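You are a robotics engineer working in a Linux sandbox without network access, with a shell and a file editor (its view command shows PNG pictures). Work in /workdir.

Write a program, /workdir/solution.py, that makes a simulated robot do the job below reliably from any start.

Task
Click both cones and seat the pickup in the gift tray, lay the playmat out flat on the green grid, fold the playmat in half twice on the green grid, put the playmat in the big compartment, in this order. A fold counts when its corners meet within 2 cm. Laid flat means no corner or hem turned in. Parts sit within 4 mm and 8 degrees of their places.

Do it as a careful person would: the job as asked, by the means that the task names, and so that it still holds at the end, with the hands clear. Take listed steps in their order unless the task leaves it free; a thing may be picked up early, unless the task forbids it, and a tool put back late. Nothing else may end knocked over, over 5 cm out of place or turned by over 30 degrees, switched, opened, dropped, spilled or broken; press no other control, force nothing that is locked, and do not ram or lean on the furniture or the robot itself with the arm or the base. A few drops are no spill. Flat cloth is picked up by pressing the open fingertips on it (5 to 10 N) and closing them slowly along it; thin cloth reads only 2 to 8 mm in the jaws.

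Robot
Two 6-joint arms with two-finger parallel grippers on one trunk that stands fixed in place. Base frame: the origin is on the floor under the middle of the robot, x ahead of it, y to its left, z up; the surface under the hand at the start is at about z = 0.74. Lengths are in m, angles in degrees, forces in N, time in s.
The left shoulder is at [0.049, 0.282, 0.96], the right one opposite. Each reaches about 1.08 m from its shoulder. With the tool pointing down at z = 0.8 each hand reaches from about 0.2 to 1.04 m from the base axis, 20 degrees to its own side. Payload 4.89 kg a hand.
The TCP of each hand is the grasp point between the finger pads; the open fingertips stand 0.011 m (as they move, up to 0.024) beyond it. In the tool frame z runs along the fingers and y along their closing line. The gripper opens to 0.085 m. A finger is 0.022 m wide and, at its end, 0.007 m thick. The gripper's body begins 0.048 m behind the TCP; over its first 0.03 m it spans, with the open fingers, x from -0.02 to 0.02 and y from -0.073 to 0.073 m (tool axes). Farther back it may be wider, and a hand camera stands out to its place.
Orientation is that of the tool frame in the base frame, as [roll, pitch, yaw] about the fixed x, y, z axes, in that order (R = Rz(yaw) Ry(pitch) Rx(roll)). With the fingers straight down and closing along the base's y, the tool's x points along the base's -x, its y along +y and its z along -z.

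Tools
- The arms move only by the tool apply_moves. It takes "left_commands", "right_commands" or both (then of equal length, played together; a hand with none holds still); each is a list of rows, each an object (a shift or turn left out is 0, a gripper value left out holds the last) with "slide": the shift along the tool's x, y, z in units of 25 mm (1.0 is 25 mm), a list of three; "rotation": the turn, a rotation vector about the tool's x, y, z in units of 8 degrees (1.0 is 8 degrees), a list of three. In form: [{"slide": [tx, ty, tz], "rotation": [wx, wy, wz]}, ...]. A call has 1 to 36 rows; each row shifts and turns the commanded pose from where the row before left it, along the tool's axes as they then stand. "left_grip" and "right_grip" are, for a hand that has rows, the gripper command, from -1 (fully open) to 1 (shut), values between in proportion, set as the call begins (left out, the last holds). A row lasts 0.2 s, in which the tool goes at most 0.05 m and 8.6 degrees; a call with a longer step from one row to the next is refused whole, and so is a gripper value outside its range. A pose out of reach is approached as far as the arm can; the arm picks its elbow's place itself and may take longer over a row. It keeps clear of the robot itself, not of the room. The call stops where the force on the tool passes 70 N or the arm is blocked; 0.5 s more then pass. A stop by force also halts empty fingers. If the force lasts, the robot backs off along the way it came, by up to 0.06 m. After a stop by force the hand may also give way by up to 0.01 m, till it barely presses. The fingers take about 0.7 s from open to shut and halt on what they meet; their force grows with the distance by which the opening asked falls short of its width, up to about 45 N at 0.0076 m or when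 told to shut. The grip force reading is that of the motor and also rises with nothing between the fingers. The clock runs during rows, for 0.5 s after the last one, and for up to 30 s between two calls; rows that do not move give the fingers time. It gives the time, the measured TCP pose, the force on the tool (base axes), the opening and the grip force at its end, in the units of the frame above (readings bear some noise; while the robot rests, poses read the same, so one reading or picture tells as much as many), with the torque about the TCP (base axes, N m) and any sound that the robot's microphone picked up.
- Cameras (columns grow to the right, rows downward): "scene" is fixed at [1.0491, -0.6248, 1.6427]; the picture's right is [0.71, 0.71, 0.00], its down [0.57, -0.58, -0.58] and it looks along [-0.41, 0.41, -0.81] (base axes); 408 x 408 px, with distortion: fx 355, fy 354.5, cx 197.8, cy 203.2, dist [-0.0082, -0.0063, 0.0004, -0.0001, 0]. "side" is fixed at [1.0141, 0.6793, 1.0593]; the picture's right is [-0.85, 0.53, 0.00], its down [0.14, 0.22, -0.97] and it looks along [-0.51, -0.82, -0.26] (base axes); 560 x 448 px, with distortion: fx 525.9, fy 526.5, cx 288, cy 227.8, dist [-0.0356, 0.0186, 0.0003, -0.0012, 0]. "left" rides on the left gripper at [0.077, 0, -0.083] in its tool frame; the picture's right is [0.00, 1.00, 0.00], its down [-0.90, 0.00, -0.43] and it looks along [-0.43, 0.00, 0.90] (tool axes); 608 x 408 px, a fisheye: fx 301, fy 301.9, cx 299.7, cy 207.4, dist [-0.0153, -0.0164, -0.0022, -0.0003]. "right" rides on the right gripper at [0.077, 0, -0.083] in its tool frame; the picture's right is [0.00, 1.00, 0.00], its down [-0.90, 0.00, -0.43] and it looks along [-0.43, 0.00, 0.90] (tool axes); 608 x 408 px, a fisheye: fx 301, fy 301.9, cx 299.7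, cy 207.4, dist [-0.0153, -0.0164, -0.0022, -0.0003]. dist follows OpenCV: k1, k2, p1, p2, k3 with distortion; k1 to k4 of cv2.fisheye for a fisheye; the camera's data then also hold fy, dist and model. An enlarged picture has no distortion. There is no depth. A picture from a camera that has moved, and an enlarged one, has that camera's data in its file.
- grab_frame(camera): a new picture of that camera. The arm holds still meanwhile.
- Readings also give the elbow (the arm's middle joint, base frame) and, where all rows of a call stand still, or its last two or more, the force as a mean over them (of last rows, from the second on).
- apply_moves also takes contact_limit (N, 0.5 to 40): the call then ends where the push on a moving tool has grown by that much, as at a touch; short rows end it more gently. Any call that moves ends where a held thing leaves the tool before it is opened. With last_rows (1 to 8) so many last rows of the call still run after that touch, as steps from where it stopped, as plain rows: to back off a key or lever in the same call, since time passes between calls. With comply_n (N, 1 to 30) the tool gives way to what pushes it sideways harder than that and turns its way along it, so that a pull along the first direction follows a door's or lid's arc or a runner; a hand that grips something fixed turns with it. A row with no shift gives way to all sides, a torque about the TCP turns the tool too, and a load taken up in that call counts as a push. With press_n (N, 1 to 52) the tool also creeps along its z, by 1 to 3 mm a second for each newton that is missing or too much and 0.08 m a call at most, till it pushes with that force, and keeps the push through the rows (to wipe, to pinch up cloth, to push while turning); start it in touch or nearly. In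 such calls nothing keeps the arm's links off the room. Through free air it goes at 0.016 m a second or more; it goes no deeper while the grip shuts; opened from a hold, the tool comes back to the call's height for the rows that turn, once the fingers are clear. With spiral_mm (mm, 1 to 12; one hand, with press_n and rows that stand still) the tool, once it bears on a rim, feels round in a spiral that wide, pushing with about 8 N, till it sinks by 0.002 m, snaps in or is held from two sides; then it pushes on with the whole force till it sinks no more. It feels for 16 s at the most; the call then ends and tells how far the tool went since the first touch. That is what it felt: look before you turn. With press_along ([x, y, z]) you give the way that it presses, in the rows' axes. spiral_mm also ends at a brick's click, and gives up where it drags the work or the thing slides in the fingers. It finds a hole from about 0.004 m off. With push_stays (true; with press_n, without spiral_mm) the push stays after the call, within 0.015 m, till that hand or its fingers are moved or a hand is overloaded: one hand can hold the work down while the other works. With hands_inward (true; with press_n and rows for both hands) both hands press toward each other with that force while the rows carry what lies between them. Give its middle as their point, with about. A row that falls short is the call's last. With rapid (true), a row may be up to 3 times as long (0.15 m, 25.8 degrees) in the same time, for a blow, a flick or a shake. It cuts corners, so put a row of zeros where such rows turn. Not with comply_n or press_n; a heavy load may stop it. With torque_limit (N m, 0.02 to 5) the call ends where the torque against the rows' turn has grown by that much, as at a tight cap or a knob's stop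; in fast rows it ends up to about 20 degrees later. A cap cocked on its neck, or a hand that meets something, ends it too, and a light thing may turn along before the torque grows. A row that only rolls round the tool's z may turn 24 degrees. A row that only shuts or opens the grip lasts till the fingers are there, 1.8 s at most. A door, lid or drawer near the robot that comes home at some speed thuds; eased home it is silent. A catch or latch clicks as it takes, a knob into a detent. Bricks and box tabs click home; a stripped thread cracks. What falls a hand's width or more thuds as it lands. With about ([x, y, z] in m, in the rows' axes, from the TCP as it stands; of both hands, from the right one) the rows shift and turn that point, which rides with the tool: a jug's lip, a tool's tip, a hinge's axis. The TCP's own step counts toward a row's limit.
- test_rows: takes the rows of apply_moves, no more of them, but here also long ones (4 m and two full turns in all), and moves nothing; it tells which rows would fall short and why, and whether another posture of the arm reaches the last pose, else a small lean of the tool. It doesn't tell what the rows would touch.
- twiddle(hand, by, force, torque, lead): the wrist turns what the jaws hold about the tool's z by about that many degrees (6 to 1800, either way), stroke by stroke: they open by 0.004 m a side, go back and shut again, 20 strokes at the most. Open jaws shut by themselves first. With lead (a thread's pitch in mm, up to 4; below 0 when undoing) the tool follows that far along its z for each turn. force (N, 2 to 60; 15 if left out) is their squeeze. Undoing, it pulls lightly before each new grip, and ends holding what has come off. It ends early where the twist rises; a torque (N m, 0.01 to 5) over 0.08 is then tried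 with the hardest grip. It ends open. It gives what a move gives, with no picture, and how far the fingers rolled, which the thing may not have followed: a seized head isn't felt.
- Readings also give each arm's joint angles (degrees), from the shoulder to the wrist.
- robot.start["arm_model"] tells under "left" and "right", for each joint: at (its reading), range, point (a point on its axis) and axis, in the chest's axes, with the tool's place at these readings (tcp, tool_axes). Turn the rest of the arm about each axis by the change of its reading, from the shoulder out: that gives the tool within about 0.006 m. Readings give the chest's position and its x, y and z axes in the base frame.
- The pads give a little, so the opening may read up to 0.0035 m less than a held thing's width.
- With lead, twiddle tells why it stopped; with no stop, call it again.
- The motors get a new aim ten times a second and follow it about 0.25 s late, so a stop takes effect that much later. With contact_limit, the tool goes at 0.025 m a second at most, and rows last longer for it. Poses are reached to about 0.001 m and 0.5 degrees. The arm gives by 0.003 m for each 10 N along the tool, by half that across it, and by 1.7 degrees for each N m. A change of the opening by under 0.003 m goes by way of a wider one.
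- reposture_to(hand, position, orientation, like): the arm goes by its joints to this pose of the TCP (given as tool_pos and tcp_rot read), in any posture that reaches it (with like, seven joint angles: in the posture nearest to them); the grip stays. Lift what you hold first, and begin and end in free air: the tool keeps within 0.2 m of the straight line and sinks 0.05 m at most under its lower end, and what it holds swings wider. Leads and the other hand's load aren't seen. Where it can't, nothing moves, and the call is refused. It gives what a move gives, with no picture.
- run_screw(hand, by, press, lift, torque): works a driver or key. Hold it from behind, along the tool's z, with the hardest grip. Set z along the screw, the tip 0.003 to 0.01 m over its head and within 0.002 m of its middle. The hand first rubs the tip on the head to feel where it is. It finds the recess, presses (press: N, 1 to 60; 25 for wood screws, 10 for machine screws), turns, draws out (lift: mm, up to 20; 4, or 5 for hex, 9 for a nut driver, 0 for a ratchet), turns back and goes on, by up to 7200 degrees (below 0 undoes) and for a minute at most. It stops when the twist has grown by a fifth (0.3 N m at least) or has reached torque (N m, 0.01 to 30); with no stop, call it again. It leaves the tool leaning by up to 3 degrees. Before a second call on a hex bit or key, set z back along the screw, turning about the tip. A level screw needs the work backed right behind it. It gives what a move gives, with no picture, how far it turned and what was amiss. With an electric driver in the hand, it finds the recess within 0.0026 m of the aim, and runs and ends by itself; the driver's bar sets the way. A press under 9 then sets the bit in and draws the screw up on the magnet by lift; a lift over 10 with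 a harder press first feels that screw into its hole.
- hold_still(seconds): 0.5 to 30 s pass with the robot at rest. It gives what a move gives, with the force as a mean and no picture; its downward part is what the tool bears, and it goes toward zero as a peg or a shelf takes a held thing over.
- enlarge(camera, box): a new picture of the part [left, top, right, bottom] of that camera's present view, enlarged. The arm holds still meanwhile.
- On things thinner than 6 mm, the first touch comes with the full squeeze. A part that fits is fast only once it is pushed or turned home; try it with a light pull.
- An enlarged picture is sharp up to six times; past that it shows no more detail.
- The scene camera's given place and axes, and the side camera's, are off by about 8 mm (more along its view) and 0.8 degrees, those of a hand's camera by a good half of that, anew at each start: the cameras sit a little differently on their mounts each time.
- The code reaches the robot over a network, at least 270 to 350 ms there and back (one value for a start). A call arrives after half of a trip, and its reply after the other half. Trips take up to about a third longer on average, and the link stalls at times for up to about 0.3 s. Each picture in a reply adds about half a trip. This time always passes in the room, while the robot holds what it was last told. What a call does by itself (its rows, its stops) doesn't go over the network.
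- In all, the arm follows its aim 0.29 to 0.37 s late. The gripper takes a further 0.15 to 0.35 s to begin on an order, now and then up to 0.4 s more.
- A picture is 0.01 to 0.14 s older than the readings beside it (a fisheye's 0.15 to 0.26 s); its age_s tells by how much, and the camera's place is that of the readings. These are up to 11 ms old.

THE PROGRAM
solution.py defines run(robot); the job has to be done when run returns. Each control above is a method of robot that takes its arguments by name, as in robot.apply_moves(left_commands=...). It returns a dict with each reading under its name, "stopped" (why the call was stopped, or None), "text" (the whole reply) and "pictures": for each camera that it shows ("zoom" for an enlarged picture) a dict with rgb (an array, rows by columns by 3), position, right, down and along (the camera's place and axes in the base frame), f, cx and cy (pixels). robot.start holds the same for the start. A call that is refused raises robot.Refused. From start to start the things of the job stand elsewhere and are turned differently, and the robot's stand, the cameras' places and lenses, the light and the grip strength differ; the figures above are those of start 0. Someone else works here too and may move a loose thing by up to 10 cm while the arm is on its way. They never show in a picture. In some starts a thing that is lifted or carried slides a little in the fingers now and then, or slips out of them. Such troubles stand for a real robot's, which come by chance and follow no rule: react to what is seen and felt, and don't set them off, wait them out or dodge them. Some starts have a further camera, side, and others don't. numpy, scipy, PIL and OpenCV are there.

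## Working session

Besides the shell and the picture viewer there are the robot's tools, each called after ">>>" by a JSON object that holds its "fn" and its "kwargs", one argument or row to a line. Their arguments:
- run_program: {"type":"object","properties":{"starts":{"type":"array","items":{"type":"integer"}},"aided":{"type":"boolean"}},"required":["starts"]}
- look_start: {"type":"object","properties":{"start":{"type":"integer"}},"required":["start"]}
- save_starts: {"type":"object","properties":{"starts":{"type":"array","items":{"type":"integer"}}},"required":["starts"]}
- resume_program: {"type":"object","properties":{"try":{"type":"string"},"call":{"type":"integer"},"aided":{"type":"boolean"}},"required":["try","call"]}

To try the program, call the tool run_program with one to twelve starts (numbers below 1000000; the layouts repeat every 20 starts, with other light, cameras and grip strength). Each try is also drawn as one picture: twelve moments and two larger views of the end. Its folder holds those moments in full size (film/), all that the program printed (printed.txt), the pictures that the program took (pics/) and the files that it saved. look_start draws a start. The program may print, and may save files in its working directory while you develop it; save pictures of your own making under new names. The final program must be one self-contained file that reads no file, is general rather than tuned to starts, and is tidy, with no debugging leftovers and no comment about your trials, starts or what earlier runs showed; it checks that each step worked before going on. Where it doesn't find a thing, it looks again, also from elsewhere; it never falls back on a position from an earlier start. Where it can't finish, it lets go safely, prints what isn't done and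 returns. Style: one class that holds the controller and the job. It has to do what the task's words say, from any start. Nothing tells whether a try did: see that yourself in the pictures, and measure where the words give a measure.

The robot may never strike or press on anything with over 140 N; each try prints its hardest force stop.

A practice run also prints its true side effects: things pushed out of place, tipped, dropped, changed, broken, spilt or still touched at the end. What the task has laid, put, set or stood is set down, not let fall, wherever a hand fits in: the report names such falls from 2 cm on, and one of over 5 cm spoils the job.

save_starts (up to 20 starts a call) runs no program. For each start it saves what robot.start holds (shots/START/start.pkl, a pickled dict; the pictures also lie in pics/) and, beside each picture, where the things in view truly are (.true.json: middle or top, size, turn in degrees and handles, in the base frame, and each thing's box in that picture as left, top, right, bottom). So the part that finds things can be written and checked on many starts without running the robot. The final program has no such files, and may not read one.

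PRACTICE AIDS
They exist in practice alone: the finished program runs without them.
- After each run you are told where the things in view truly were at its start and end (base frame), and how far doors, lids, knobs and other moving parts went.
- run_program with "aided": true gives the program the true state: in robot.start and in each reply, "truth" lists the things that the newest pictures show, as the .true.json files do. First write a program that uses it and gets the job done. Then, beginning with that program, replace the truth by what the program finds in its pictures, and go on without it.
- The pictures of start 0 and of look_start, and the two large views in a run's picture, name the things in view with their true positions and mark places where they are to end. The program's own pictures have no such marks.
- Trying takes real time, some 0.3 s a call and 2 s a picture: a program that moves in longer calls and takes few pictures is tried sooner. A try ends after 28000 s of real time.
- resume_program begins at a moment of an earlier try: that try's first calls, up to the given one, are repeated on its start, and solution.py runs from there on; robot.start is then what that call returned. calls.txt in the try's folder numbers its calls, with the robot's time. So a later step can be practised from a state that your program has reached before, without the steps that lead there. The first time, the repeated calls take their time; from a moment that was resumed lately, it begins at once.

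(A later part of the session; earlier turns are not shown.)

```bash
cd /workdir; cat src/a_head.py src/b_motion.py
```

```text
"""Packs the road gift set: cones and pickup into the gift tray, then the playmat, laid flat and folded twice.

Hand poses are vectors [x, y, z, yaw, tilt_x, tilt_y]: fingers down, turned by yaw about the vertical and then
tilted by the rotation vector (tilt_x, tilt_y, 0).  At yaw 0 the jaws close along y and the camera looks ahead.
"""
import itertools
import math

import cv2
import numpy as np
from scipy import ndimage
from scipy.optimize import least_squares
from scipy.spatial.transform import Rotation

HANDS = ('left', 'right')
SIDE = {'left': 1, 'right': -1}
TABLE = 0.74
TRAVEL = TABLE + 0.14
OPEN = 0.085

GRID = np.array([0.42, 0.46])
GRID_CELLS = (8, 9)
TRAY = np.array([0.24, 0.31])
TRAY_RIM = 0.035
TRAY_WALL = 0.003
INSERT_TOP = TABLE + 0.030
INSERT_Y = -0.1135
INSERT_DEPTH = 0.077
PEG_X = 0.0778
PEG_HEIGHT = 0.011
POCKET = np.array([0.070, 0.036])
POCKET_DEPTH = 0.008
COMPARTMENT_Y = 0.038
TRAY_FLOOR = 0.004

MAT = np.array([0.36, 0.30])
MAP_STEP = 0.001
CORNER_HOLD = 0.027
CORNER_OPENING = 0.04
SHUT_TIP = 0.024

# Hue range (degrees), least saturation and least value of each colour.
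COLOURS = {
    'orange': (9, 36, 0.42, 0.22),
    'shaded orange': (2, 36, 0.33, 0.06),
    'yellow': (38, 75, 0.28, 0.28),
    'lime': (75, 132, 0.17, 0.15),
    'road': (190, 275, 0.07, 0.18),
    'teal': (138, 180, 0.20, 0.18),
    'blue': (195, 235, 0.42, 0.15),
    'bluish': (200, 232, 0.20, 0.30),
}


def ring(radius, z, count=48):
    a = np.linspace(0, 2 * math.pi, count, endpoint=False)
    return np.stack([radius * np.cos(a), radius * np.sin(a), np.full(count, z)], 1)


def block(xs, ys, zs):
    return np.array(list(itertools.product(xs, ys, zs)), float)


# Points whose convex hull is the outline of a thing, in its own frame (origin under its middle).
CONE = np.vstack([ring(0.0129, 0.0005), ring(0.0129, 0.003), ring(0.0035, 0.039)])
CONE_TAPER = 0.31
ROOF = block((-0.0054, 0.0106), (-0.0121, 0.0121), (0.0268,))
PICKUP = np.vstack([block((-0.0321, 0.0321), (-0.0137, 0.0137), (0.006, 0.013)),
                    block((-0.0319, -0.008), (-0.0129, 0.0129), (0.0215,)), ROOF])
SHAPE = {'cone': CONE, 'pickup': PICKUP}
TRAY_BOX = block((-TRAY[0] / 2, TRAY[0] / 2), (-TRAY[1] / 2, TRAY[1] / 2), (0.0, TRAY_RIM))


def toppled(points, turn, tip):
    """A model turned about the vertical, tipped toward its +x and laid on the ground with its middle over the origin."""
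    points = Rotation.from_euler('zy', [turn, tip], degrees=True).apply(points)
    return points - [*(points.min(0) + points.max(0))[:2] / 2, points[:, 2].min()]


FALLEN = {'cone': [toppled(CONE, 0, 104.6)],
          'pickup': [toppled(PICKUP, *way) for way in ((90, 90), (-90, 90), (90, 180), (0, 90), (180, 90))]}


def heading(degrees):
    return np.array([math.cos(math.radians(degrees)), math.sin(math.radians(degrees))])


def bearing(vector):
    return math.degrees(math.atan2(vector[1], vector[0]))


def turned(points, degrees):
    c, s = heading(degrees)
    return np.asarray(points, float) @ np.array([[c, s], [-s, c]])


def wrap(degrees, period=360):
    return (degrees + period / 2) % period - period / 2


def norm(vector):
    return np.linalg.norm(vector, axis=-1)


def cross(a, b):
    return a[..., 0] * b[..., 1] - a[..., 1] * b[..., 0]


def rectangle(frame, size):
    """Corners, counter-clockwise, of a rectangle whose middle and turn are frame = (x, y, yaw)."""
    return frame[:2] + turned(np.array([[-1, -1], [1, -1], [1, 1], [-1, 1]]) * np.asarray(size) / 2, frame[2])


def outside(frame, size, points):
    """How far points lie outside such a rectangle (below 0 inside it)."""
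    d = np.abs(turned(np.asarray(points)[..., :2] - frame[:2], -frame[2])) - np.asarray(size) / 2
    return norm(np.maximum(d, 0)) + np.minimum(d.max(-1), 0)


def spin(yaw):
    return Rotation.from_euler('z', yaw, degrees=True)


def pose(xy, z, yaw=0.0, tilt=(0.0, 0.0)):
    return np.array([xy[0], xy[1], z, yaw, tilt[0], tilt[1]], float)


def attitude(p):
    return Rotation.from_rotvec([p[4], p[5], 0], degrees=True) * Rotation.from_euler('yz', [180, p[3]], degrees=True)


def pose_of(position, turn):
    fingers = turn.apply([0, 0, 1])
    axis = np.cross([0, 0, -1], fingers)
    tilt = axis / max(norm(axis), 1e-9) * math.degrees(math.atan2(norm(axis), -fingers[2]))
    upright = Rotation.from_rotvec(-tilt, degrees=True) * turn
    return np.array([*position, bearing(upright.apply([-1, 0, 0])), *tilt[:2]])


def leaning(p, way, degrees):
    """An upright pose leant about its shut fingertips, so that the fingers point toward a compass direction."""
    x, y = heading(way)
    leant = p + [0, 0, 0, 0, degrees * y, -degrees * x]
    leant[:3] += attitude(p).apply([0, 0, SHUT_TIP]) - attitude(leant).apply([0, 0, SHUT_TIP])
    return leant


def tip_length(width):
    """How far the fingertips stand beyond the TCP at this opening."""
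    return SHUT_TIP - 0.013 * (max(width - 0.01, 0) / 0.075) ** 2


def gripper_blocks(width):
    """Convex pieces, in the tool frame, that cover the gripper at this opening."""
    tip, half = tip_length(width), width / 2
    pieces = [block((-0.02, 0.02), (-0.03, 0.03), (-0.048, -0.06))]
    for side in (-1, 1):
        pad = np.vstack([block((-0.0115, 0.0115), (half - 0.0005, half + 0.009), (tip + 0.0005,)),
                         block((-0.0115, 0.0115), (half - 0.0005, half + 0.016), (tip - 0.02, tip - 0.04))])
        links = np.vstack([block((-0.018, 0.018), (half, half + 0.02), (tip - 0.036,)),
                           block((-0.012, 0.012), (half + 0.034,), (tip - 0.04,)),
                           block((-0.018, 0.018), (0.008, 0.045), (-0.06,))])
        pieces += [pad * [1, side, 1], links * [1, side, 1]]
    return pieces


def gripper_balls(p):
    """Middles and radii of balls that cover the gripper, its camera and the wrist at this pose."""
    balls = np.array([(0, 0.02, 0.01, 0.012), (0, -0.02, 0.01, 0.012), (0, 0.038, -0.035, 0.024), (0, -0.038, -0.035, 0.024),
                      (0.08, 0, -0.09, 0.028), (-0.046, 0, -0.115, 0.022),
                      *[(0, 0, -back, 0.043) for back in (0.07, 0.11, 0.15, 0.19, 0.24, 0.27)]])
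    return p[:3] + attitude(p).apply(balls[:, :3]), balls[:, 3]


def project(pic, points):
    x, y, z = np.moveaxis((np.asarray(points, float) - pic['position']) @ pic['axes'], -1, 0)
    if pic['dist'] is None:
        scale = 1 / np.maximum(z, 1e-6)
    else:
        r = np.hypot(x, y) + 1e-12
        angle = np.arctan2(r, z)
        scale = np.where(angle < 1.03, angle * np.polyval([*pic['dist'][::-1], 1], angle ** 2), 1e3) / r
    return np.stack([x, y], -1) * scale[..., None] * pic['focus'] + pic['centre']


def on_plane(pic, pixels, z=TABLE):
    """Where the rays of these pixels meet the level plane at height z."""
    xy = (np.asarray(pixels, float) - pic['centre']) / pic['focus']
    if pic['dist'] is not None:
        bent = angle = norm(xy) + 1e-12
        for _ in range(6):
            angle = bent / np.polyval([*pic['dist'][::-1], 1], angle ** 2)
        xy = xy * (np.tan(np.minimum(angle, 1.5)) / bent)[..., None]
    rays = np.concatenate([xy, np.ones_like(xy[..., :1])], -1) @ pic['axes'].T
    return pic['position'][:2] + rays[..., :2] * ((z - pic['position'][2]) / np.minimum(rays[..., 2], -1e-3))[..., None]


def at_height(xy, z):
    xy = np.asarray(xy, float)
    return np.concatenate([xy[..., :2], np.full(xy.shape[:-1] + (1,), z)], -1)


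def lattice(frame, size, step):
    """Table points that cover a rectangle, as an array [along its x, along its y, 2]."""
    u, v = (np.arange(-round(s / step / 2), round(s / step / 2) + 1) * step for s in size)
    return frame[:2] + turned(np.stack(np.meshgrid(u, v, indexing='ij'), -1), frame[2])


def sample(pic, image, points):
    uv = project(pic, points).astype(np.float32)
    return cv2.remap(image.astype(np.float32), uv[..., 0], uv[..., 1], cv2.INTER_LINEAR)


def colour(pic, name):
    low, high, saturation, value = COLOURS[name]
    h, s, v = np.moveaxis(pic['hsv'], -1, 0)
    return (h > low) & (h < high) & (s > saturation) & (v > value)


def disc(radius):
    return cv2.getStructuringElement(cv2.MORPH_ELLIPSE, (2 * int(radius) + 1,) * 2)


def grown(mask, radius):
    return cv2.dilate(mask.astype(np.uint8), disc(radius)) > 0


def shrunk(mask, radius):
    return cv2.erode(mask.astype(np.uint8), disc(radius)) > 0


def cleaned(mask, radius):
    return grown(shrunk(mask, radius), radius)


def patches(mask, gap, least):
    """The parts of a mask that lie over gap pixels apart and have at least so many pixels, largest first."""
    labels, count = ndimage.label(grown(mask, gap / 2))
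    sizes = np.bincount(labels[mask], minlength=count + 1)
    return [mask & (labels == k) for k in np.argsort(-sizes) if k and sizes[k] >= least]


def outline(mask):
    contours, _ = cv2.findContours(mask.astype(np.uint8), cv2.RETR_EXTERNAL, cv2.CHAIN_APPROX_NONE)
    return np.vstack([c[:, 0] for c in contours]).astype(float)


def read(chart, name, points):
    """A chart's mask at these table points."""
    index = np.clip(np.round((points - chart['points'][0, 0]) / MAP_STEP).astype(int), 0, np.array(chart[name].shape) - 1)
    return chart[name][index[..., 0], index[..., 1]]


def rim_of(chart, mask):
    """The outline of a patch of a chart, counter-clockwise, as table points one map step apart."""
    rim = chart['points'][0, 0] + outline(mask)[:, ::-1] * MAP_STEP
    if cross(rim, np.roll(rim, -1, 0)).sum() < 0:
        rim = rim[::-1]
    rim = ndimage.gaussian_filter1d(rim, 1.5, axis=0, mode='wrap')
    run = np.append(0, np.cumsum(norm(np.diff(rim, axis=0))))
    return np.stack([np.interp(np.arange(0, run[-1], MAP_STEP), run, values) for values in rim.T], 1)


def silhouette(pic, points):
    mask = np.zeros(pic['rgb'].shape[:2], np.uint8)
    pixels = project(pic, points)
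    pixels = pixels[np.abs(pixels).max(1) < 2e4]
    if len(pixels) > 2:
        cv2.fillConvexPoly(mask, cv2.convexHull(pixels.round().astype(np.int32)), 1)
    return mask > 0


def fit_outline(pic, shapes, place, turn, free, noise=0.0004):
    """Shifts and turns a model till its convex outlines match those of the masks in shapes = [(mask, points)].

    free lists the degrees of freedom: 0 to 2 shift along, 3 to 5 turn about, the model's own axes.
    Gives the place, the turn and the mean misfit in metres.
    """
    eye, level = pic['position'], place[2]
    ways = ring(1, 0, 72)[:, :2].T
    seen, clear = [], []
    for mask, _ in shapes:
        pixels = outline(mask)
        extents = on_plane(pic, pixels, level) @ ways
        u, v = pixels[extents.argmax(0)].astype(int).T
        seen.append(extents.max(0))
        clear.append(~pic['hidden'][v, u])
    clear = np.concatenate(clear)

    def moved(values):
        step = np.zeros(6)
        step[list(free)] = values
        return place + turn.apply(step[:3]), turn * Rotation.from_rotvec(step[3:] * 20)

    def misfit(values):
        p, r = moved(values)
        rays = [r.apply(points) + p - eye for _, points in shapes]
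        excess = np.concatenate([((eye[:2] + ray[:, :2] * ((level - eye[2]) / ray[:, 2:])) @ ways).max(0) - extent
                                 for ray, extent in zip(rays, seen)]) / noise
        return np.append(np.where(clear, excess, np.minimum(excess, 0)), values * 30)

    values = np.zeros(len(free))
    for loss in ('soft_l1', 'cauchy'):
        values = least_squares(misfit, values, loss=loss, x_scale=0.001, max_nfev=40).x
    errors = np.minimum(np.abs(misfit(values)[:len(clear)]), 15) * noise
    return *moved(values), errors.sum() / clear.sum() if clear.mean() > 0.3 else 1.0


def yaw_of(turn):
    return bearing(turn.apply([1, 0, 0]))


def require(condition, problem):
    if not condition:
        raise RuntimeError(problem)


class GiftSetPacker:
    """The controller of both arms and their cameras, and the job that they do."""

    def __init__(self, robot):
        self.robot = robot
        self.reading = robot.start
        self.mount = {hand: np.zeros(6) for hand in HANDS}
        self.gain = {hand: np.ones(3) for hand in HANDS}
        self.camera = {}
        chest = np.array(robot.start['chest position'])
        self.base = {hand: chest + robot.start['arm_model'][hand]['point'][0] for hand in HANDS}
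        self.aim = {hand: self.measured(hand) for hand in HANDS}
        self.slipped = False
        self.grid = None
        self.tray = None
        self.loose = {}
        self.seated = []
        self.room = None

    # ------------------------------------------------------------------ arms

    def measured(self, hand):
        turn = Rotation.from_euler('xyz', self.reading[hand + '_tcp_rot'], degrees=True)
        now = pose_of(self.reading[hand + '_tool_pos'], turn)
        now[3] = self.easiest_yaw(hand, now) + wrap(now[3] - self.easiest_yaw(hand, now))
        return now

    def width(self, hand):
        return self.reading[hand + '_gripper_width']

    def wrist(self, hand, p):
        """Where the wrist's middle joint is at this pose, and the level direction of the arm's plane."""
        fingers = attitude(p).apply([0, 0, 1])
        flange = p[:3] - 0.242 * fingers
        span = flange - self.base[hand]
        ahead = np.append(heading(bearing(span) + SIDE[hand] * math.degrees(math.asin(min(0.134 / norm(span[:2]), 1)))), 0)
        link = np.cross(fingers, [-ahead[1], ahead[0], 0])
        return flange - 0.1 * link / norm(link), ahead

    def slack(self, hand, p):
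        """How much farther the arm could stretch at this pose (below 0: out of reach)."""
        joint, ahead = self.wrist(hand, p)
        span = joint - self.base[hand]
        return 0.812 - math.hypot(span @ ahead, span[2])

    def easiest_yaw(self, hand, p):
        return bearing(p[:2] - self.base[hand][:2]) + 10 * SIDE[hand]

    def can_turn(self, hand, p):
        return abs(p[3] - self.easiest_yaw(hand, p)) < 160

    def eased(self, hand, p):
        """The pose with the fingers leaning, about their tips, away from the arm's base as far as the reach needs."""
        for lean in range(0, 41, 2):
            eased = leaning(p, bearing(p[:2] - self.base[hand][:2]), lean)
            if self.slack(hand, eased) > 0.012:
                break
        return eased

    def within_reach(self, hand, p):
        """The pose drawn toward the arm's base as far as the reach needs."""
        p = p.copy()
        while self.slack(hand, p) < 0.01:
            p[:2] += 0.02 * (self.base[hand][:2] - p[:2])
        return p

    def clearance(self, poses):
        """The gap between the two hands and wrists at these poses (hand -> pose)."""
        balls = []
        for hand, p in poses.items():
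            middles, radii = gripper_balls(p)
            joint, ahead = self.wrist(hand, p)
            outward = SIDE[hand] * np.array([-ahead[1], ahead[0], 0])
            links = [(joint + middles[-2]) / 2, joint - 0.02 * outward, joint + 0.04 * outward, joint + 0.1 * outward]
            balls.append((np.vstack([middles, links]), np.append(radii, [0.043] * 4)))
        (a, r), (b, s) = balls
        return (norm(a[:, None] - b) - r[:, None] - s).min()

    def margin(self, steps):
        """The least room, in reach and between the hands, over a list of poses (hand -> pose); below 0 they can't be taken."""
        room = [self.slack(hand, p) if self.can_turn(hand, p) else -1 for step in steps for hand, p in step.items()]
        return min(room + [self.clearance(step) for step in steps if len(step) == 2])

    def send(self, paths, grips=None, **options):
        """Plays one call: paths holds for each hand the poses at which its rows end."""
        for hand, path in paths.items():
            rows = []
            for a, b in zip([self.aim[hand], *path], path):
                back = attitude(a).inv()
                rows.append({'slide': (back.apply(b[:3] - a[:3]) / 0.025).tolist(),
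                             'rotation': ((back * attitude(b)).as_rotvec(degrees=True) / 8).round(9).tolist()})
            options[hand + '_commands'] = rows
            if grips and hand in grips:
                options[hand + '_grip'] = float(np.clip(1 - 2 * grips[hand] / OPEN, -1, 1))
        self.reading = self.robot.apply_moves(**options)
        arrived = not self.reading['stopped']
        self.slipped = not arrived and 'left the tool' in self.reading['stopped']
        if self.slipped:
            self.log('SLIP', self.reading['stopped'])
            self.reading = dict(self.robot.hold_still(seconds=0.8), stopped=self.reading['stopped'])
        for hand, path in paths.items():
            now = self.measured(hand)
            lost = self.reading['stopped'] or 'press_n' in options or norm(now[:3] - path[-1][:3]) > 0.025
            self.aim[hand] = now if lost else path[-1]
            arrived = arrived and not lost
        return arrived

    def move(self, routes, speed=0.22, grips=None, settle=0, **options):
        """Takes the hands together through their waypoints (routes: hand -> poses); tells whether they got there."""
        paths = {hand: [] for hand in routes}
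        here = {hand: self.aim[hand] for hand in routes}
        for leg in zip(*routes.values()):
            goal = dict(zip(routes, leg))
            change = [goal[hand] - here[hand] for hand in routes]
            count = max(math.ceil(max(norm(d[:3]) / (0.2 * speed), (abs(d[3]) + norm(d[4:])) / 8.4, 1e-6)) for d in change)
            for hand in routes:
                paths[hand] += list(np.linspace(here[hand], goal[hand], count + 1)[1:])
            here = goal
        paths = {hand: path + path[-1:] * settle for hand, path in paths.items()}
        for first in range(0, len(next(iter(paths.values()))), 36):
            if not self.send({hand: path[first:first + 36] for hand, path in paths.items()}, grips, **options):
                return False
            grips = None
        if settle >= 2:
            self.aim.update({hand: self.measured(hand) for hand in routes})
        return True

    def follow(self, steps, **options):
        """Takes the hands through a list of poses (hand -> pose)."""
        return self.move({hand: [step[hand] for step in steps] for hand in steps[0]}, **options)

    def go(self, hand, *route, grip=None, **options):
        return self.move({hand: route}, grips=None if grip is None else {hand: grip}, **options)

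    def home_in(self, hand, goal):
        """A short, exact move: goes on till the measured place is within half a millimetre of the goal."""
        for _ in range(3):
            self.go(hand, goal, speed=0.06, settle=2)
            if norm(self.measured(hand)[:2] - goal[:2]) < 0.0005:
                break

    def heard(self, sound):
        return any(line.startswith('heard') and sound in line for line in self.reading['text'].splitlines())

    def raised(self, hand, by):
        return self.aim[hand] + [0, 0, by, 0, 0, 0]

    def rest(self, hands, rows=1, grip=None, **options):
        grips = None if grip is None else dict.fromkeys(hands, grip)
        return self.send({hand: [self.aim[hand]] * rows for hand in hands}, grips, **options)

    def route(self, hand, goal, height=TRAVEL):
        """Waypoints to a goal: up to a safe height, across and down."""
        up, over = self.aim[hand].copy(), goal.copy()
        up[2], over[2] = max(up[2], height), max(over[2], height)
        return [up, over, goal]

    def travel(self, goals, height=TRAVEL, **options):
        """Takes hands over all things to their goals (hand -> pose); a lone hand first has the other make way."""
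        if len(goals) == 1:
            self.make_way(*next(iter(goals.items())))
        for _ in range(3):
            if self.move({hand: self.route(hand, goal, height) for hand, goal in goals.items()}, **options) or self.slipped:
                return
        require(False, 'an arm could not get where it had to go')

    def parking(self, hand):
        return pose((0.42, 0.50 * SIDE[hand]), TABLE + 0.28)

    def make_way(self, hand, goal):
        other = 'left' if hand == 'right' else 'right'
        farthest = min(SIDE[hand] * goal[1], SIDE[hand] * self.aim[hand][1])
        if SIDE[hand] * self.aim[other][1] > farthest - 0.36:
            aside = self.parking(other)
            aside[1] = SIDE[other] * max(0.50, 0.38 - farthest)
            self.go(other, *self.route(other, aside))

    def feel_down(self, hand, depth, force=3.0, speed=0.02):
        """Lowers the hand by depth at the most; tells whether it touched something on the way."""
        self.go(hand, self.raised(hand, -depth), speed=speed, contact_limit=force)
        return bool(self.reading['stopped'])

    # --------------------------------------------------------------- cameras

    def mounted(self, pic, mount):
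        """The picture with its camera's place corrected by a shift and turn in the camera's own axes."""
        return dict(pic, position=pic['given_position'] + pic['given_axes'] @ mount[:3],
                    axes=pic['given_axes'] @ Rotation.from_rotvec(mount[3:]).as_matrix())

    def develop(self, hand, raw):
        rgb = np.clip(raw['rgb'] * (self.gain[hand] / 255), 0, 1).astype(np.float32)
        fisheye = raw.get('model') == 'fisheye'
        pic = {'hand': hand, 'rgb': rgb,
               'hsv': cv2.cvtColor(cv2.GaussianBlur(rgb, (0, 0), 0.7), cv2.COLOR_RGB2HSV),
               'given_position': np.array(raw['position'], float),
               'given_axes': Rotation.from_matrix(np.stack([raw['right'], raw['down'], raw['along']], 1)).as_matrix(),
               'focus': np.array([raw['f'], raw.get('fy', raw['f'])]), 'centre': np.array([raw['cx'], raw['cy']]),
               'dist': np.array(raw['dist']) if fisheye else None}
        pic = self.mounted(pic, self.mount[hand])
        pic['hidden'] = self.hidden(hand, pic)
        return pic

    def hidden(self, hand, pic):
        """The pixels in which the gripper, or the edge of the view, may hide something."""
        mask = np.ones(pic['rgb'].shape[:2], bool)
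        mask[2:-2, 2:-2] = False
        if pic['dist'] is not None:
            v, u = np.indices(mask.shape)
            mask[np.hypot(u - pic['centre'][0], v - pic['centre'][1]) > 0.96 * pic['focus'][0]] = True
        now = self.measured(hand)
        for piece in gripper_blocks(self.width(hand)):
            points = np.vstack([piece + (other - piece) * share for other in piece for share in (0, 0.25, 0.5)])
            mask |= silhouette(pic, now[:3] + attitude(now).apply(points))
        return grown(mask, 4)

    def look(self, hand):
        return self.develop(hand, self.robot.grab_frame(camera=hand)['pictures'][hand])

    def zoom(self, hand, point, radius):
        """An enlarged picture of what lies within radius of a point."""
        now, view = self.measured(hand), self.mounted(self.camera[hand], self.mount[hand])
        view.update(position=now[:3] + attitude(now).apply(view['position']), axes=attitude(now).as_matrix() @ view['axes'])
        half = float(np.clip(view['focus'][0] * radius / norm(point - view['position']), 40, 170))
        u, v = np.clip(project(view, point), half, view['size'] - half)
        reply = self.robot.enlarge(camera=hand, box=[int(u - half), int(v - half), int(u + half), int(v + half)])
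        return self.develop(hand, reply['pictures']['zoom'])

    def set_up_cameras(self):
        """Notes how each camera rides on its hand, and sets its colour gains so that the table top comes out grey."""
        table = at_height(lattice(np.array([0.75, 0, 0]), (0.5, 1.6), 0.005), TABLE)
        for hand in HANDS:
            pic = self.develop(hand, self.robot.start['pictures'][hand])
            rgb = sample(pic, pic['rgb'], table)[sample(pic, pic['hidden'], table) == 0]
            white = np.median(rgb[rgb.min(1) >= np.percentile(rgb.min(1), 75)], 0)
            self.gain[hand] = white.min() / white
            back = attitude(self.aim[hand]).inv()
            self.camera[hand] = {'given_position': back.apply(pic['given_position'] - self.aim[hand][:3]),
                                 'given_axes': back.as_matrix() @ pic['given_axes'], 'size': np.array(pic['rgb'].shape[1::-1]),
                                 **{key: pic[key] for key in ('focus', 'centre', 'dist')}}
        return [self.develop(hand, self.robot.start['pictures'][hand]) for hand in HANDS]
```

```bash
cd /workdir; cat src/c_survey.py
```

```text
    # ---------------------------------------------------------------- survey

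    def find_grid(self, pics):
        """Middle and turn of the green grid, from its colour."""
        points = lattice(np.array([0.7, 0, 0]), (1.0, 1.6), 0.004)
        green = np.any([sample(pic, colour(pic, 'teal'), at_height(points, TABLE)) > 0.5 for pic in pics], 0)
        found = patches(grown(shrunk(green, 2), 2), 6, 2000)
        if not found:
            return None
        middle, size, yaw = cv2.minAreaRect(points[found[0]].astype(np.float32))
        if abs(wrap(yaw, 180)) > 45:
            size, yaw = size[::-1], yaw + 90
        return np.array([*middle, wrap(yaw, 180)]) if np.abs(size - GRID).max() < 0.04 else None

    def grid_marks(self, pic):
        """Points on the grid's inner lines, as rows of: pixel, the grid axis across the line, the line's offset."""
        step = 0.0005
        points = at_height(lattice(self.grid, GRID, step), TABLE)
        green = shrunk(sample(pic, colour(pic, 'teal'), points) > 0.5, 6)
        light = np.log(sample(pic, pic['rgb'].sum(-1), points) + 0.05)
        marks = []
        for axis, cells in enumerate(GRID_CELLS):
            flip = (lambda a: a.swapaxes(0, axis))
            ridge, usable, where = -ndimage.gaussian_filter(flip(light), (2, 5), order=(2, 0)), flip(green), flip(points)
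            for line, j in itertools.product(range(1, cells), range(30, ridge.shape[1] - 30, 24)):
                first = round((len(ridge) - 1) * line / cells) - 36
                profile = ridge[first:first + 73, j]
                i = int(np.argmax(profile))
                if usable[first:first + 73, j].all() and 0 < i < 72 and profile[i] > 5 * np.median(np.abs(profile)):
                    a, b, c = profile[i - 1:i + 2]
                    p, q = where[first + i, j], where[first + i + 1, j]
                    marks.append([*project(pic, p + (q - p) * (a - c) / (a - 2 * b + c) / 2), axis,
                                  (line / cells - 0.5) * GRID[axis]])
        return np.array(marks).reshape(-1, 4)

    def calibrate(self, pics):
        """Finds both cameras' true mounts and the grid's place, such that all views agree on the grid's lines."""
        marks = [self.grid_marks(pic) for pic in pics]

        def misfit(x):
            errors = [x[:12] / np.tile([0.004] * 3 + [0.008] * 3, 2) * 0.3]
            for pic, m in zip(pics, marks):
                view = self.mounted(pic, x[6 * HANDS.index(pic['hand']):][:6])
                local = turned(on_plane(view, m[:, :2]) - x[12:14], -x[14] * 100)
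                errors.append((np.where(m[:, 2] == 0, local[:, 0], local[:, 1]) - m[:, 3]) * 1000)
            return np.concatenate(errors)

        fit = least_squares(misfit, np.r_[np.zeros(12), self.grid / [1, 1, 100]], loss='soft_l1', f_scale=0.3, x_scale=0.01)
        self.mount = {'left': fit.x[:6], 'right': fit.x[6:12]}
        self.grid = fit.x[12:] * [1, 1, 100]
        self.log('calib', [len(m) for m in marks], np.median(np.abs(fit.fun)).round(3), (fit.x[:12] * 1000).round(1), self.grid.round(4))
        good = [pic['hand'] for pic, m in zip(pics, marks) if len(m) > 40]
        return np.median(np.abs(fit.fun)) < 0.5 and all(good.count(hand) >= 3 for hand in HANDS)

    def sweep(self, stops):
        """Pictures from both hands at each stop (x, the left hand's y, the right hand's y, z, the left hand's yaw)."""
        pics = []
        for x, left, right, z, yaw in stops:
            goals = {'left': pose((x, left), z, yaw), 'right': pose((x, right), z, -yaw)}
            self.travel({hand: self.within_reach(hand, goal) for hand, goal in goals.items()}, settle=1, grips=dict.fromkeys(HANDS, OPEN))
            pics += [self.look(hand) for hand in HANDS]
        return pics

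    def survey(self):
        """Finds the grid, calibrates the cameras on it, and finds the gift tray and the parts."""
        pics = self.set_up_cameras()
        for stop in [(0.52, 0.25, -0.25, TABLE + 0.36, 0), (0.65, 0.2, -0.2, TABLE + 0.36, 0), None]:
            self.grid = self.find_grid(pics)
            if self.grid is not None:
                break
            require(stop, 'the green grid was not found')
            pics += self.sweep([stop])
        x, y = self.grid[:2]
        for stops in ([(x, y + 0.17, y - 0.17, TABLE + 0.22, -75), (x - 0.12, y + 0.28, y - 0.24, TABLE + 0.33, 0),
                       (x + 0.02, y + 0.2, y - 0.2, TABLE + 0.22, 40)],
                      [(x - 0.05, y + 0.36, y + 0.02, TABLE + 0.25, -30), (x - 0.05, y - 0.02, y - 0.36, TABLE + 0.25, -30)]):
            pics += self.sweep(stops)
            calibrated = self.calibrate(pics)
            if calibrated:
                break
        require(calibrated, 'the hand cameras could not be calibrated on the grid')
        return [self.mounted(pic, self.mount[pic['hand']]) for pic in pics]

    def search(self, find):
        """Looks over the table from more and more places till find(pictures) gives something."""
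        x, y = self.grid[:2]
        pics = []
        for stop in [(x - 0.08, y + 0.22, y - 0.22, TABLE + 0.33, 0), (x - 0.1, y + 0.45, y - 0.45, TABLE + 0.3, 0),
                     (x + 0.08, y + 0.2, y - 0.2, TABLE + 0.25, 0), (x, y + 0.3, y - 0.3, TABLE + 0.25, -70)]:
            pics += self.sweep([stop])
            found = find(pics)
            if found is not None:
                return found
        return None

    def spot_tray(self, pics):
        """Middle and turn of the gift tray from its blue outline; its -y end is the one with the white insert."""
        fits = []
        for pic in pics:
            for body in patches(colour(pic, 'blue') & ~pic['hidden'], 1, 1500)[:2]:
                mask = ndimage.binary_propagation(body, np.ones((3, 3)), (body | colour(pic, 'bluish')) & ~shrunk(pic['hidden'], 1))
                middle, size, yaw = cv2.minAreaRect(on_plane(pic, outline(mask), TABLE + 0.02).astype(np.float32))
                if min(size) < 0.18 or max(size) > 0.45:
                    continue
                for start in (yaw, yaw + 90):
                    place, turn, misfit = fit_outline(pic, [(mask, TRAY_BOX)], at_height(middle, TABLE), spin(start), (0, 1, 5), 0.001)
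                    frame = np.array([*place[:2], yaw_of(turn)])
                    ends = [sample(pic, mask, at_height(lattice(np.r_[self.in_tray((0, y), frame), frame[2]], (0.2, 0.04), 0.005), INSERT_TOP)).mean()
                            for y in (INSERT_Y, -INSERT_Y)]
                    if abs(ends[0] - ends[1]) > 0.4:
                        fits.append((misfit, frame + [0, 0, 180 * (ends[0] > ends[1])]))
        misfit, frame = min(fits, key=lambda fit: fit[0], default=(1, None))
        return frame if misfit < 0.005 else None

    def in_tray(self, local, frame=None):
        frame = self.tray if frame is None else frame
        return frame[:2] + turned(local, frame[2])

    def fit_insert(self, pic, frame):
        """Refines the tray's frame on the seams and the inner edge of the white insert; None if they don't show."""
        step, inner = 0.00025, INSERT_Y + INSERT_DEPTH / 2
        across = np.arange(-0.006, 0.006, step)
        probes = [((side * POCKET[0] / 2, INSERT_Y + y), 0) for side in (-1, 1) for y in (-0.028, -0.025, -0.022, 0.022, 0.026, 0.03, 0.034)]
        probes += [((x, inner), 1) for x in np.arange(-0.1, 0.101, 0.01)]
        behind = turned(pic['position'][:2] - frame[:2], -frame[2])[1] > inner
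        hits = []
        for local, axis in probes:
            level = TABLE + TRAY_FLOOR if axis and behind else INSERT_TOP
            line = local + across[:, None] * np.eye(2)[axis]
            strip = line[:, None] + np.linspace(-0.001, 0.001, 5)[:, None] * np.eye(2)[1 - axis]
            red = np.log(sample(pic, pic['rgb'][..., 0], at_height(self.in_tray(strip, frame), level)).mean(1) + 0.05)
            signal = ndimage.gaussian_filter1d(red, 2, order=2 - axis, mode='nearest') * (-1 if axis else 1)
            i = int(np.argmax(signal))
            if 3 < i < len(line) - 4 and red[:4].min() > math.log(0.3) and signal[i] > (0.04 if axis else 0.004) and (axis or red[-4:].min() > math.log(0.3)):
                hits.append((self.in_tray(line[i], frame), axis, local[axis]))
        axes = [axis for _, axis, _ in hits]
        if axes.count(0) < 4 or axes.count(1) < 6:
            return None

        def misfit(x):
            return [(turned(point - x[:2], -x[2])[axis] - offset) * 1000 for point, axis, offset in hits]

        fit = least_squares(misfit, frame, loss='cauchy', f_scale=0.3, x_scale=[0.001, 0.001, 0.3])
        agree = np.abs(fit.fun) < 0.6
        self.log('insert', fit.x.round(4), axes.count(0), axes.count(1), agree.mean().round(2))
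        return fit.x if all(agree[np.array(axes) == axis].sum() >= 4 for axis in (0, 1)) and agree.mean() > 0.6 else None

    def part_masks(self, pic, kind, scale):
        """Patches of a picture that may be a cone or the pickup, as lists of masks; scale is in pixels a metre."""
        if kind == 'cone':
            lime = grown(colour(pic, 'lime') & (pic['hsv'][..., 1] > 0.3), 0.004 * scale)
            masks = patches(colour(pic, 'orange'), 0.012 * scale, 8e-5 * scale ** 2)
            return [[m] for m in masks if (m & lime).sum() < 0.5 * m.sum() and np.median(pic['hsv'][m][:, 0]) > 12]
        blue, yellow = colour(pic, 'blue'), colour(pic, 'yellow')
        roofs = patches(shrunk(yellow, 1) & grown(blue, 0.012 * scale), 0.002 * scale, 5e-5 * scale ** 2)
        bodies = [body for body in patches(blue | yellow, 0.004 * scale, 4e-4 * scale ** 2) if (body & blue).any()]
        return [[body, *[grown(roof, 2) & yellow for roof in roofs if (body & roof).any()][:1]] for body in bodies]

    def fit_part(self, pic, kind, masks, level=TABLE, free_height=False):
        """Place, turn and misfit of a cone or the pickup that stands upright at about this level."""
        middle, size, yaw = cv2.minAreaRect(on_plane(pic, outline(masks[0]), level + 0.012).astype(np.float32))
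        if max(size) > 0.12 or (kind == 'pickup' and len(masks) < 2):
            return at_height(middle, level), spin(0), 1.0
        free = (0, 1, 2) if free_height else (0, 1)
        if kind == 'cone':
            return fit_outline(pic, [(masks[0], CONE)], at_height(middle, level), spin(0), free)
        yaw += 90 * (size[0] < size[1])
        return min((fit_outline(pic, list(zip(masks, (PICKUP, ROOF))), at_height(middle, level), spin(start), free + (5,))
                    for start in (yaw, yaw + 180)), key=lambda fit: fit[2])

    def fit_fallen(self, pic, kind, mask, level=TABLE):
        """Place, turn (its top points along x), misfit and model of a cone or the pickup that has fallen over."""
        middle, size, yaw = cv2.minAreaRect(on_plane(pic, outline(mask), level + 0.012).astype(np.float32))
        if not 0.02 < max(size) < 0.12:
            return at_height(middle, level), spin(0), 1.0, None
        yaw += 90 * ((size[0] < size[1]) == (kind == 'cone'))
        return min(((*fit_outline(pic, [(mask, model)], at_height(middle, level), spin(yaw + flip), (0, 1, 5)), model)
                    for model in FALLEN[kind] for flip in (0, 180)), key=lambda fit: fit[2])

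    def spot_parts(self, pics, kind):
        """Where loose cones or pickups stand or lie, best seen first."""
        sightings = []
        for pic in pics:
            scale = pic['focus'][0] / (pic['position'][2] - TABLE) * 0.7
            for masks in self.part_masks(pic, kind, scale):
                place, _, misfit = self.fit_part(pic, kind, masks)
                if misfit > 0.003:
                    place, _, misfit, _ = self.fit_fallen(pic, kind, masks[0])
                    misfit += 0.001
                slant = norm(place[:2] - pic['position'][:2]) / (pic['position'][2] - TABLE)
                packed = any(norm(on_plane(pic, outline(masks[0]), INSERT_TOP + 0.01).mean(0) - self.slot(x)) < 0.025 for x in self.seated)
                if misfit < 0.003 and slant < 1.3 and -0.25 < place[0] - self.grid[0] < 0.4 and not packed:
                    sightings.append((misfit + 0.001 * slant, place[:2]))
        found = []
        for score, place in sorted(sightings, key=lambda s: s[0]):
            if all(norm(place - other) > 0.024 for other in found):
                found.append(place)
                self.log('spot', kind, place.round(3), round(score, 4))
        return found
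```

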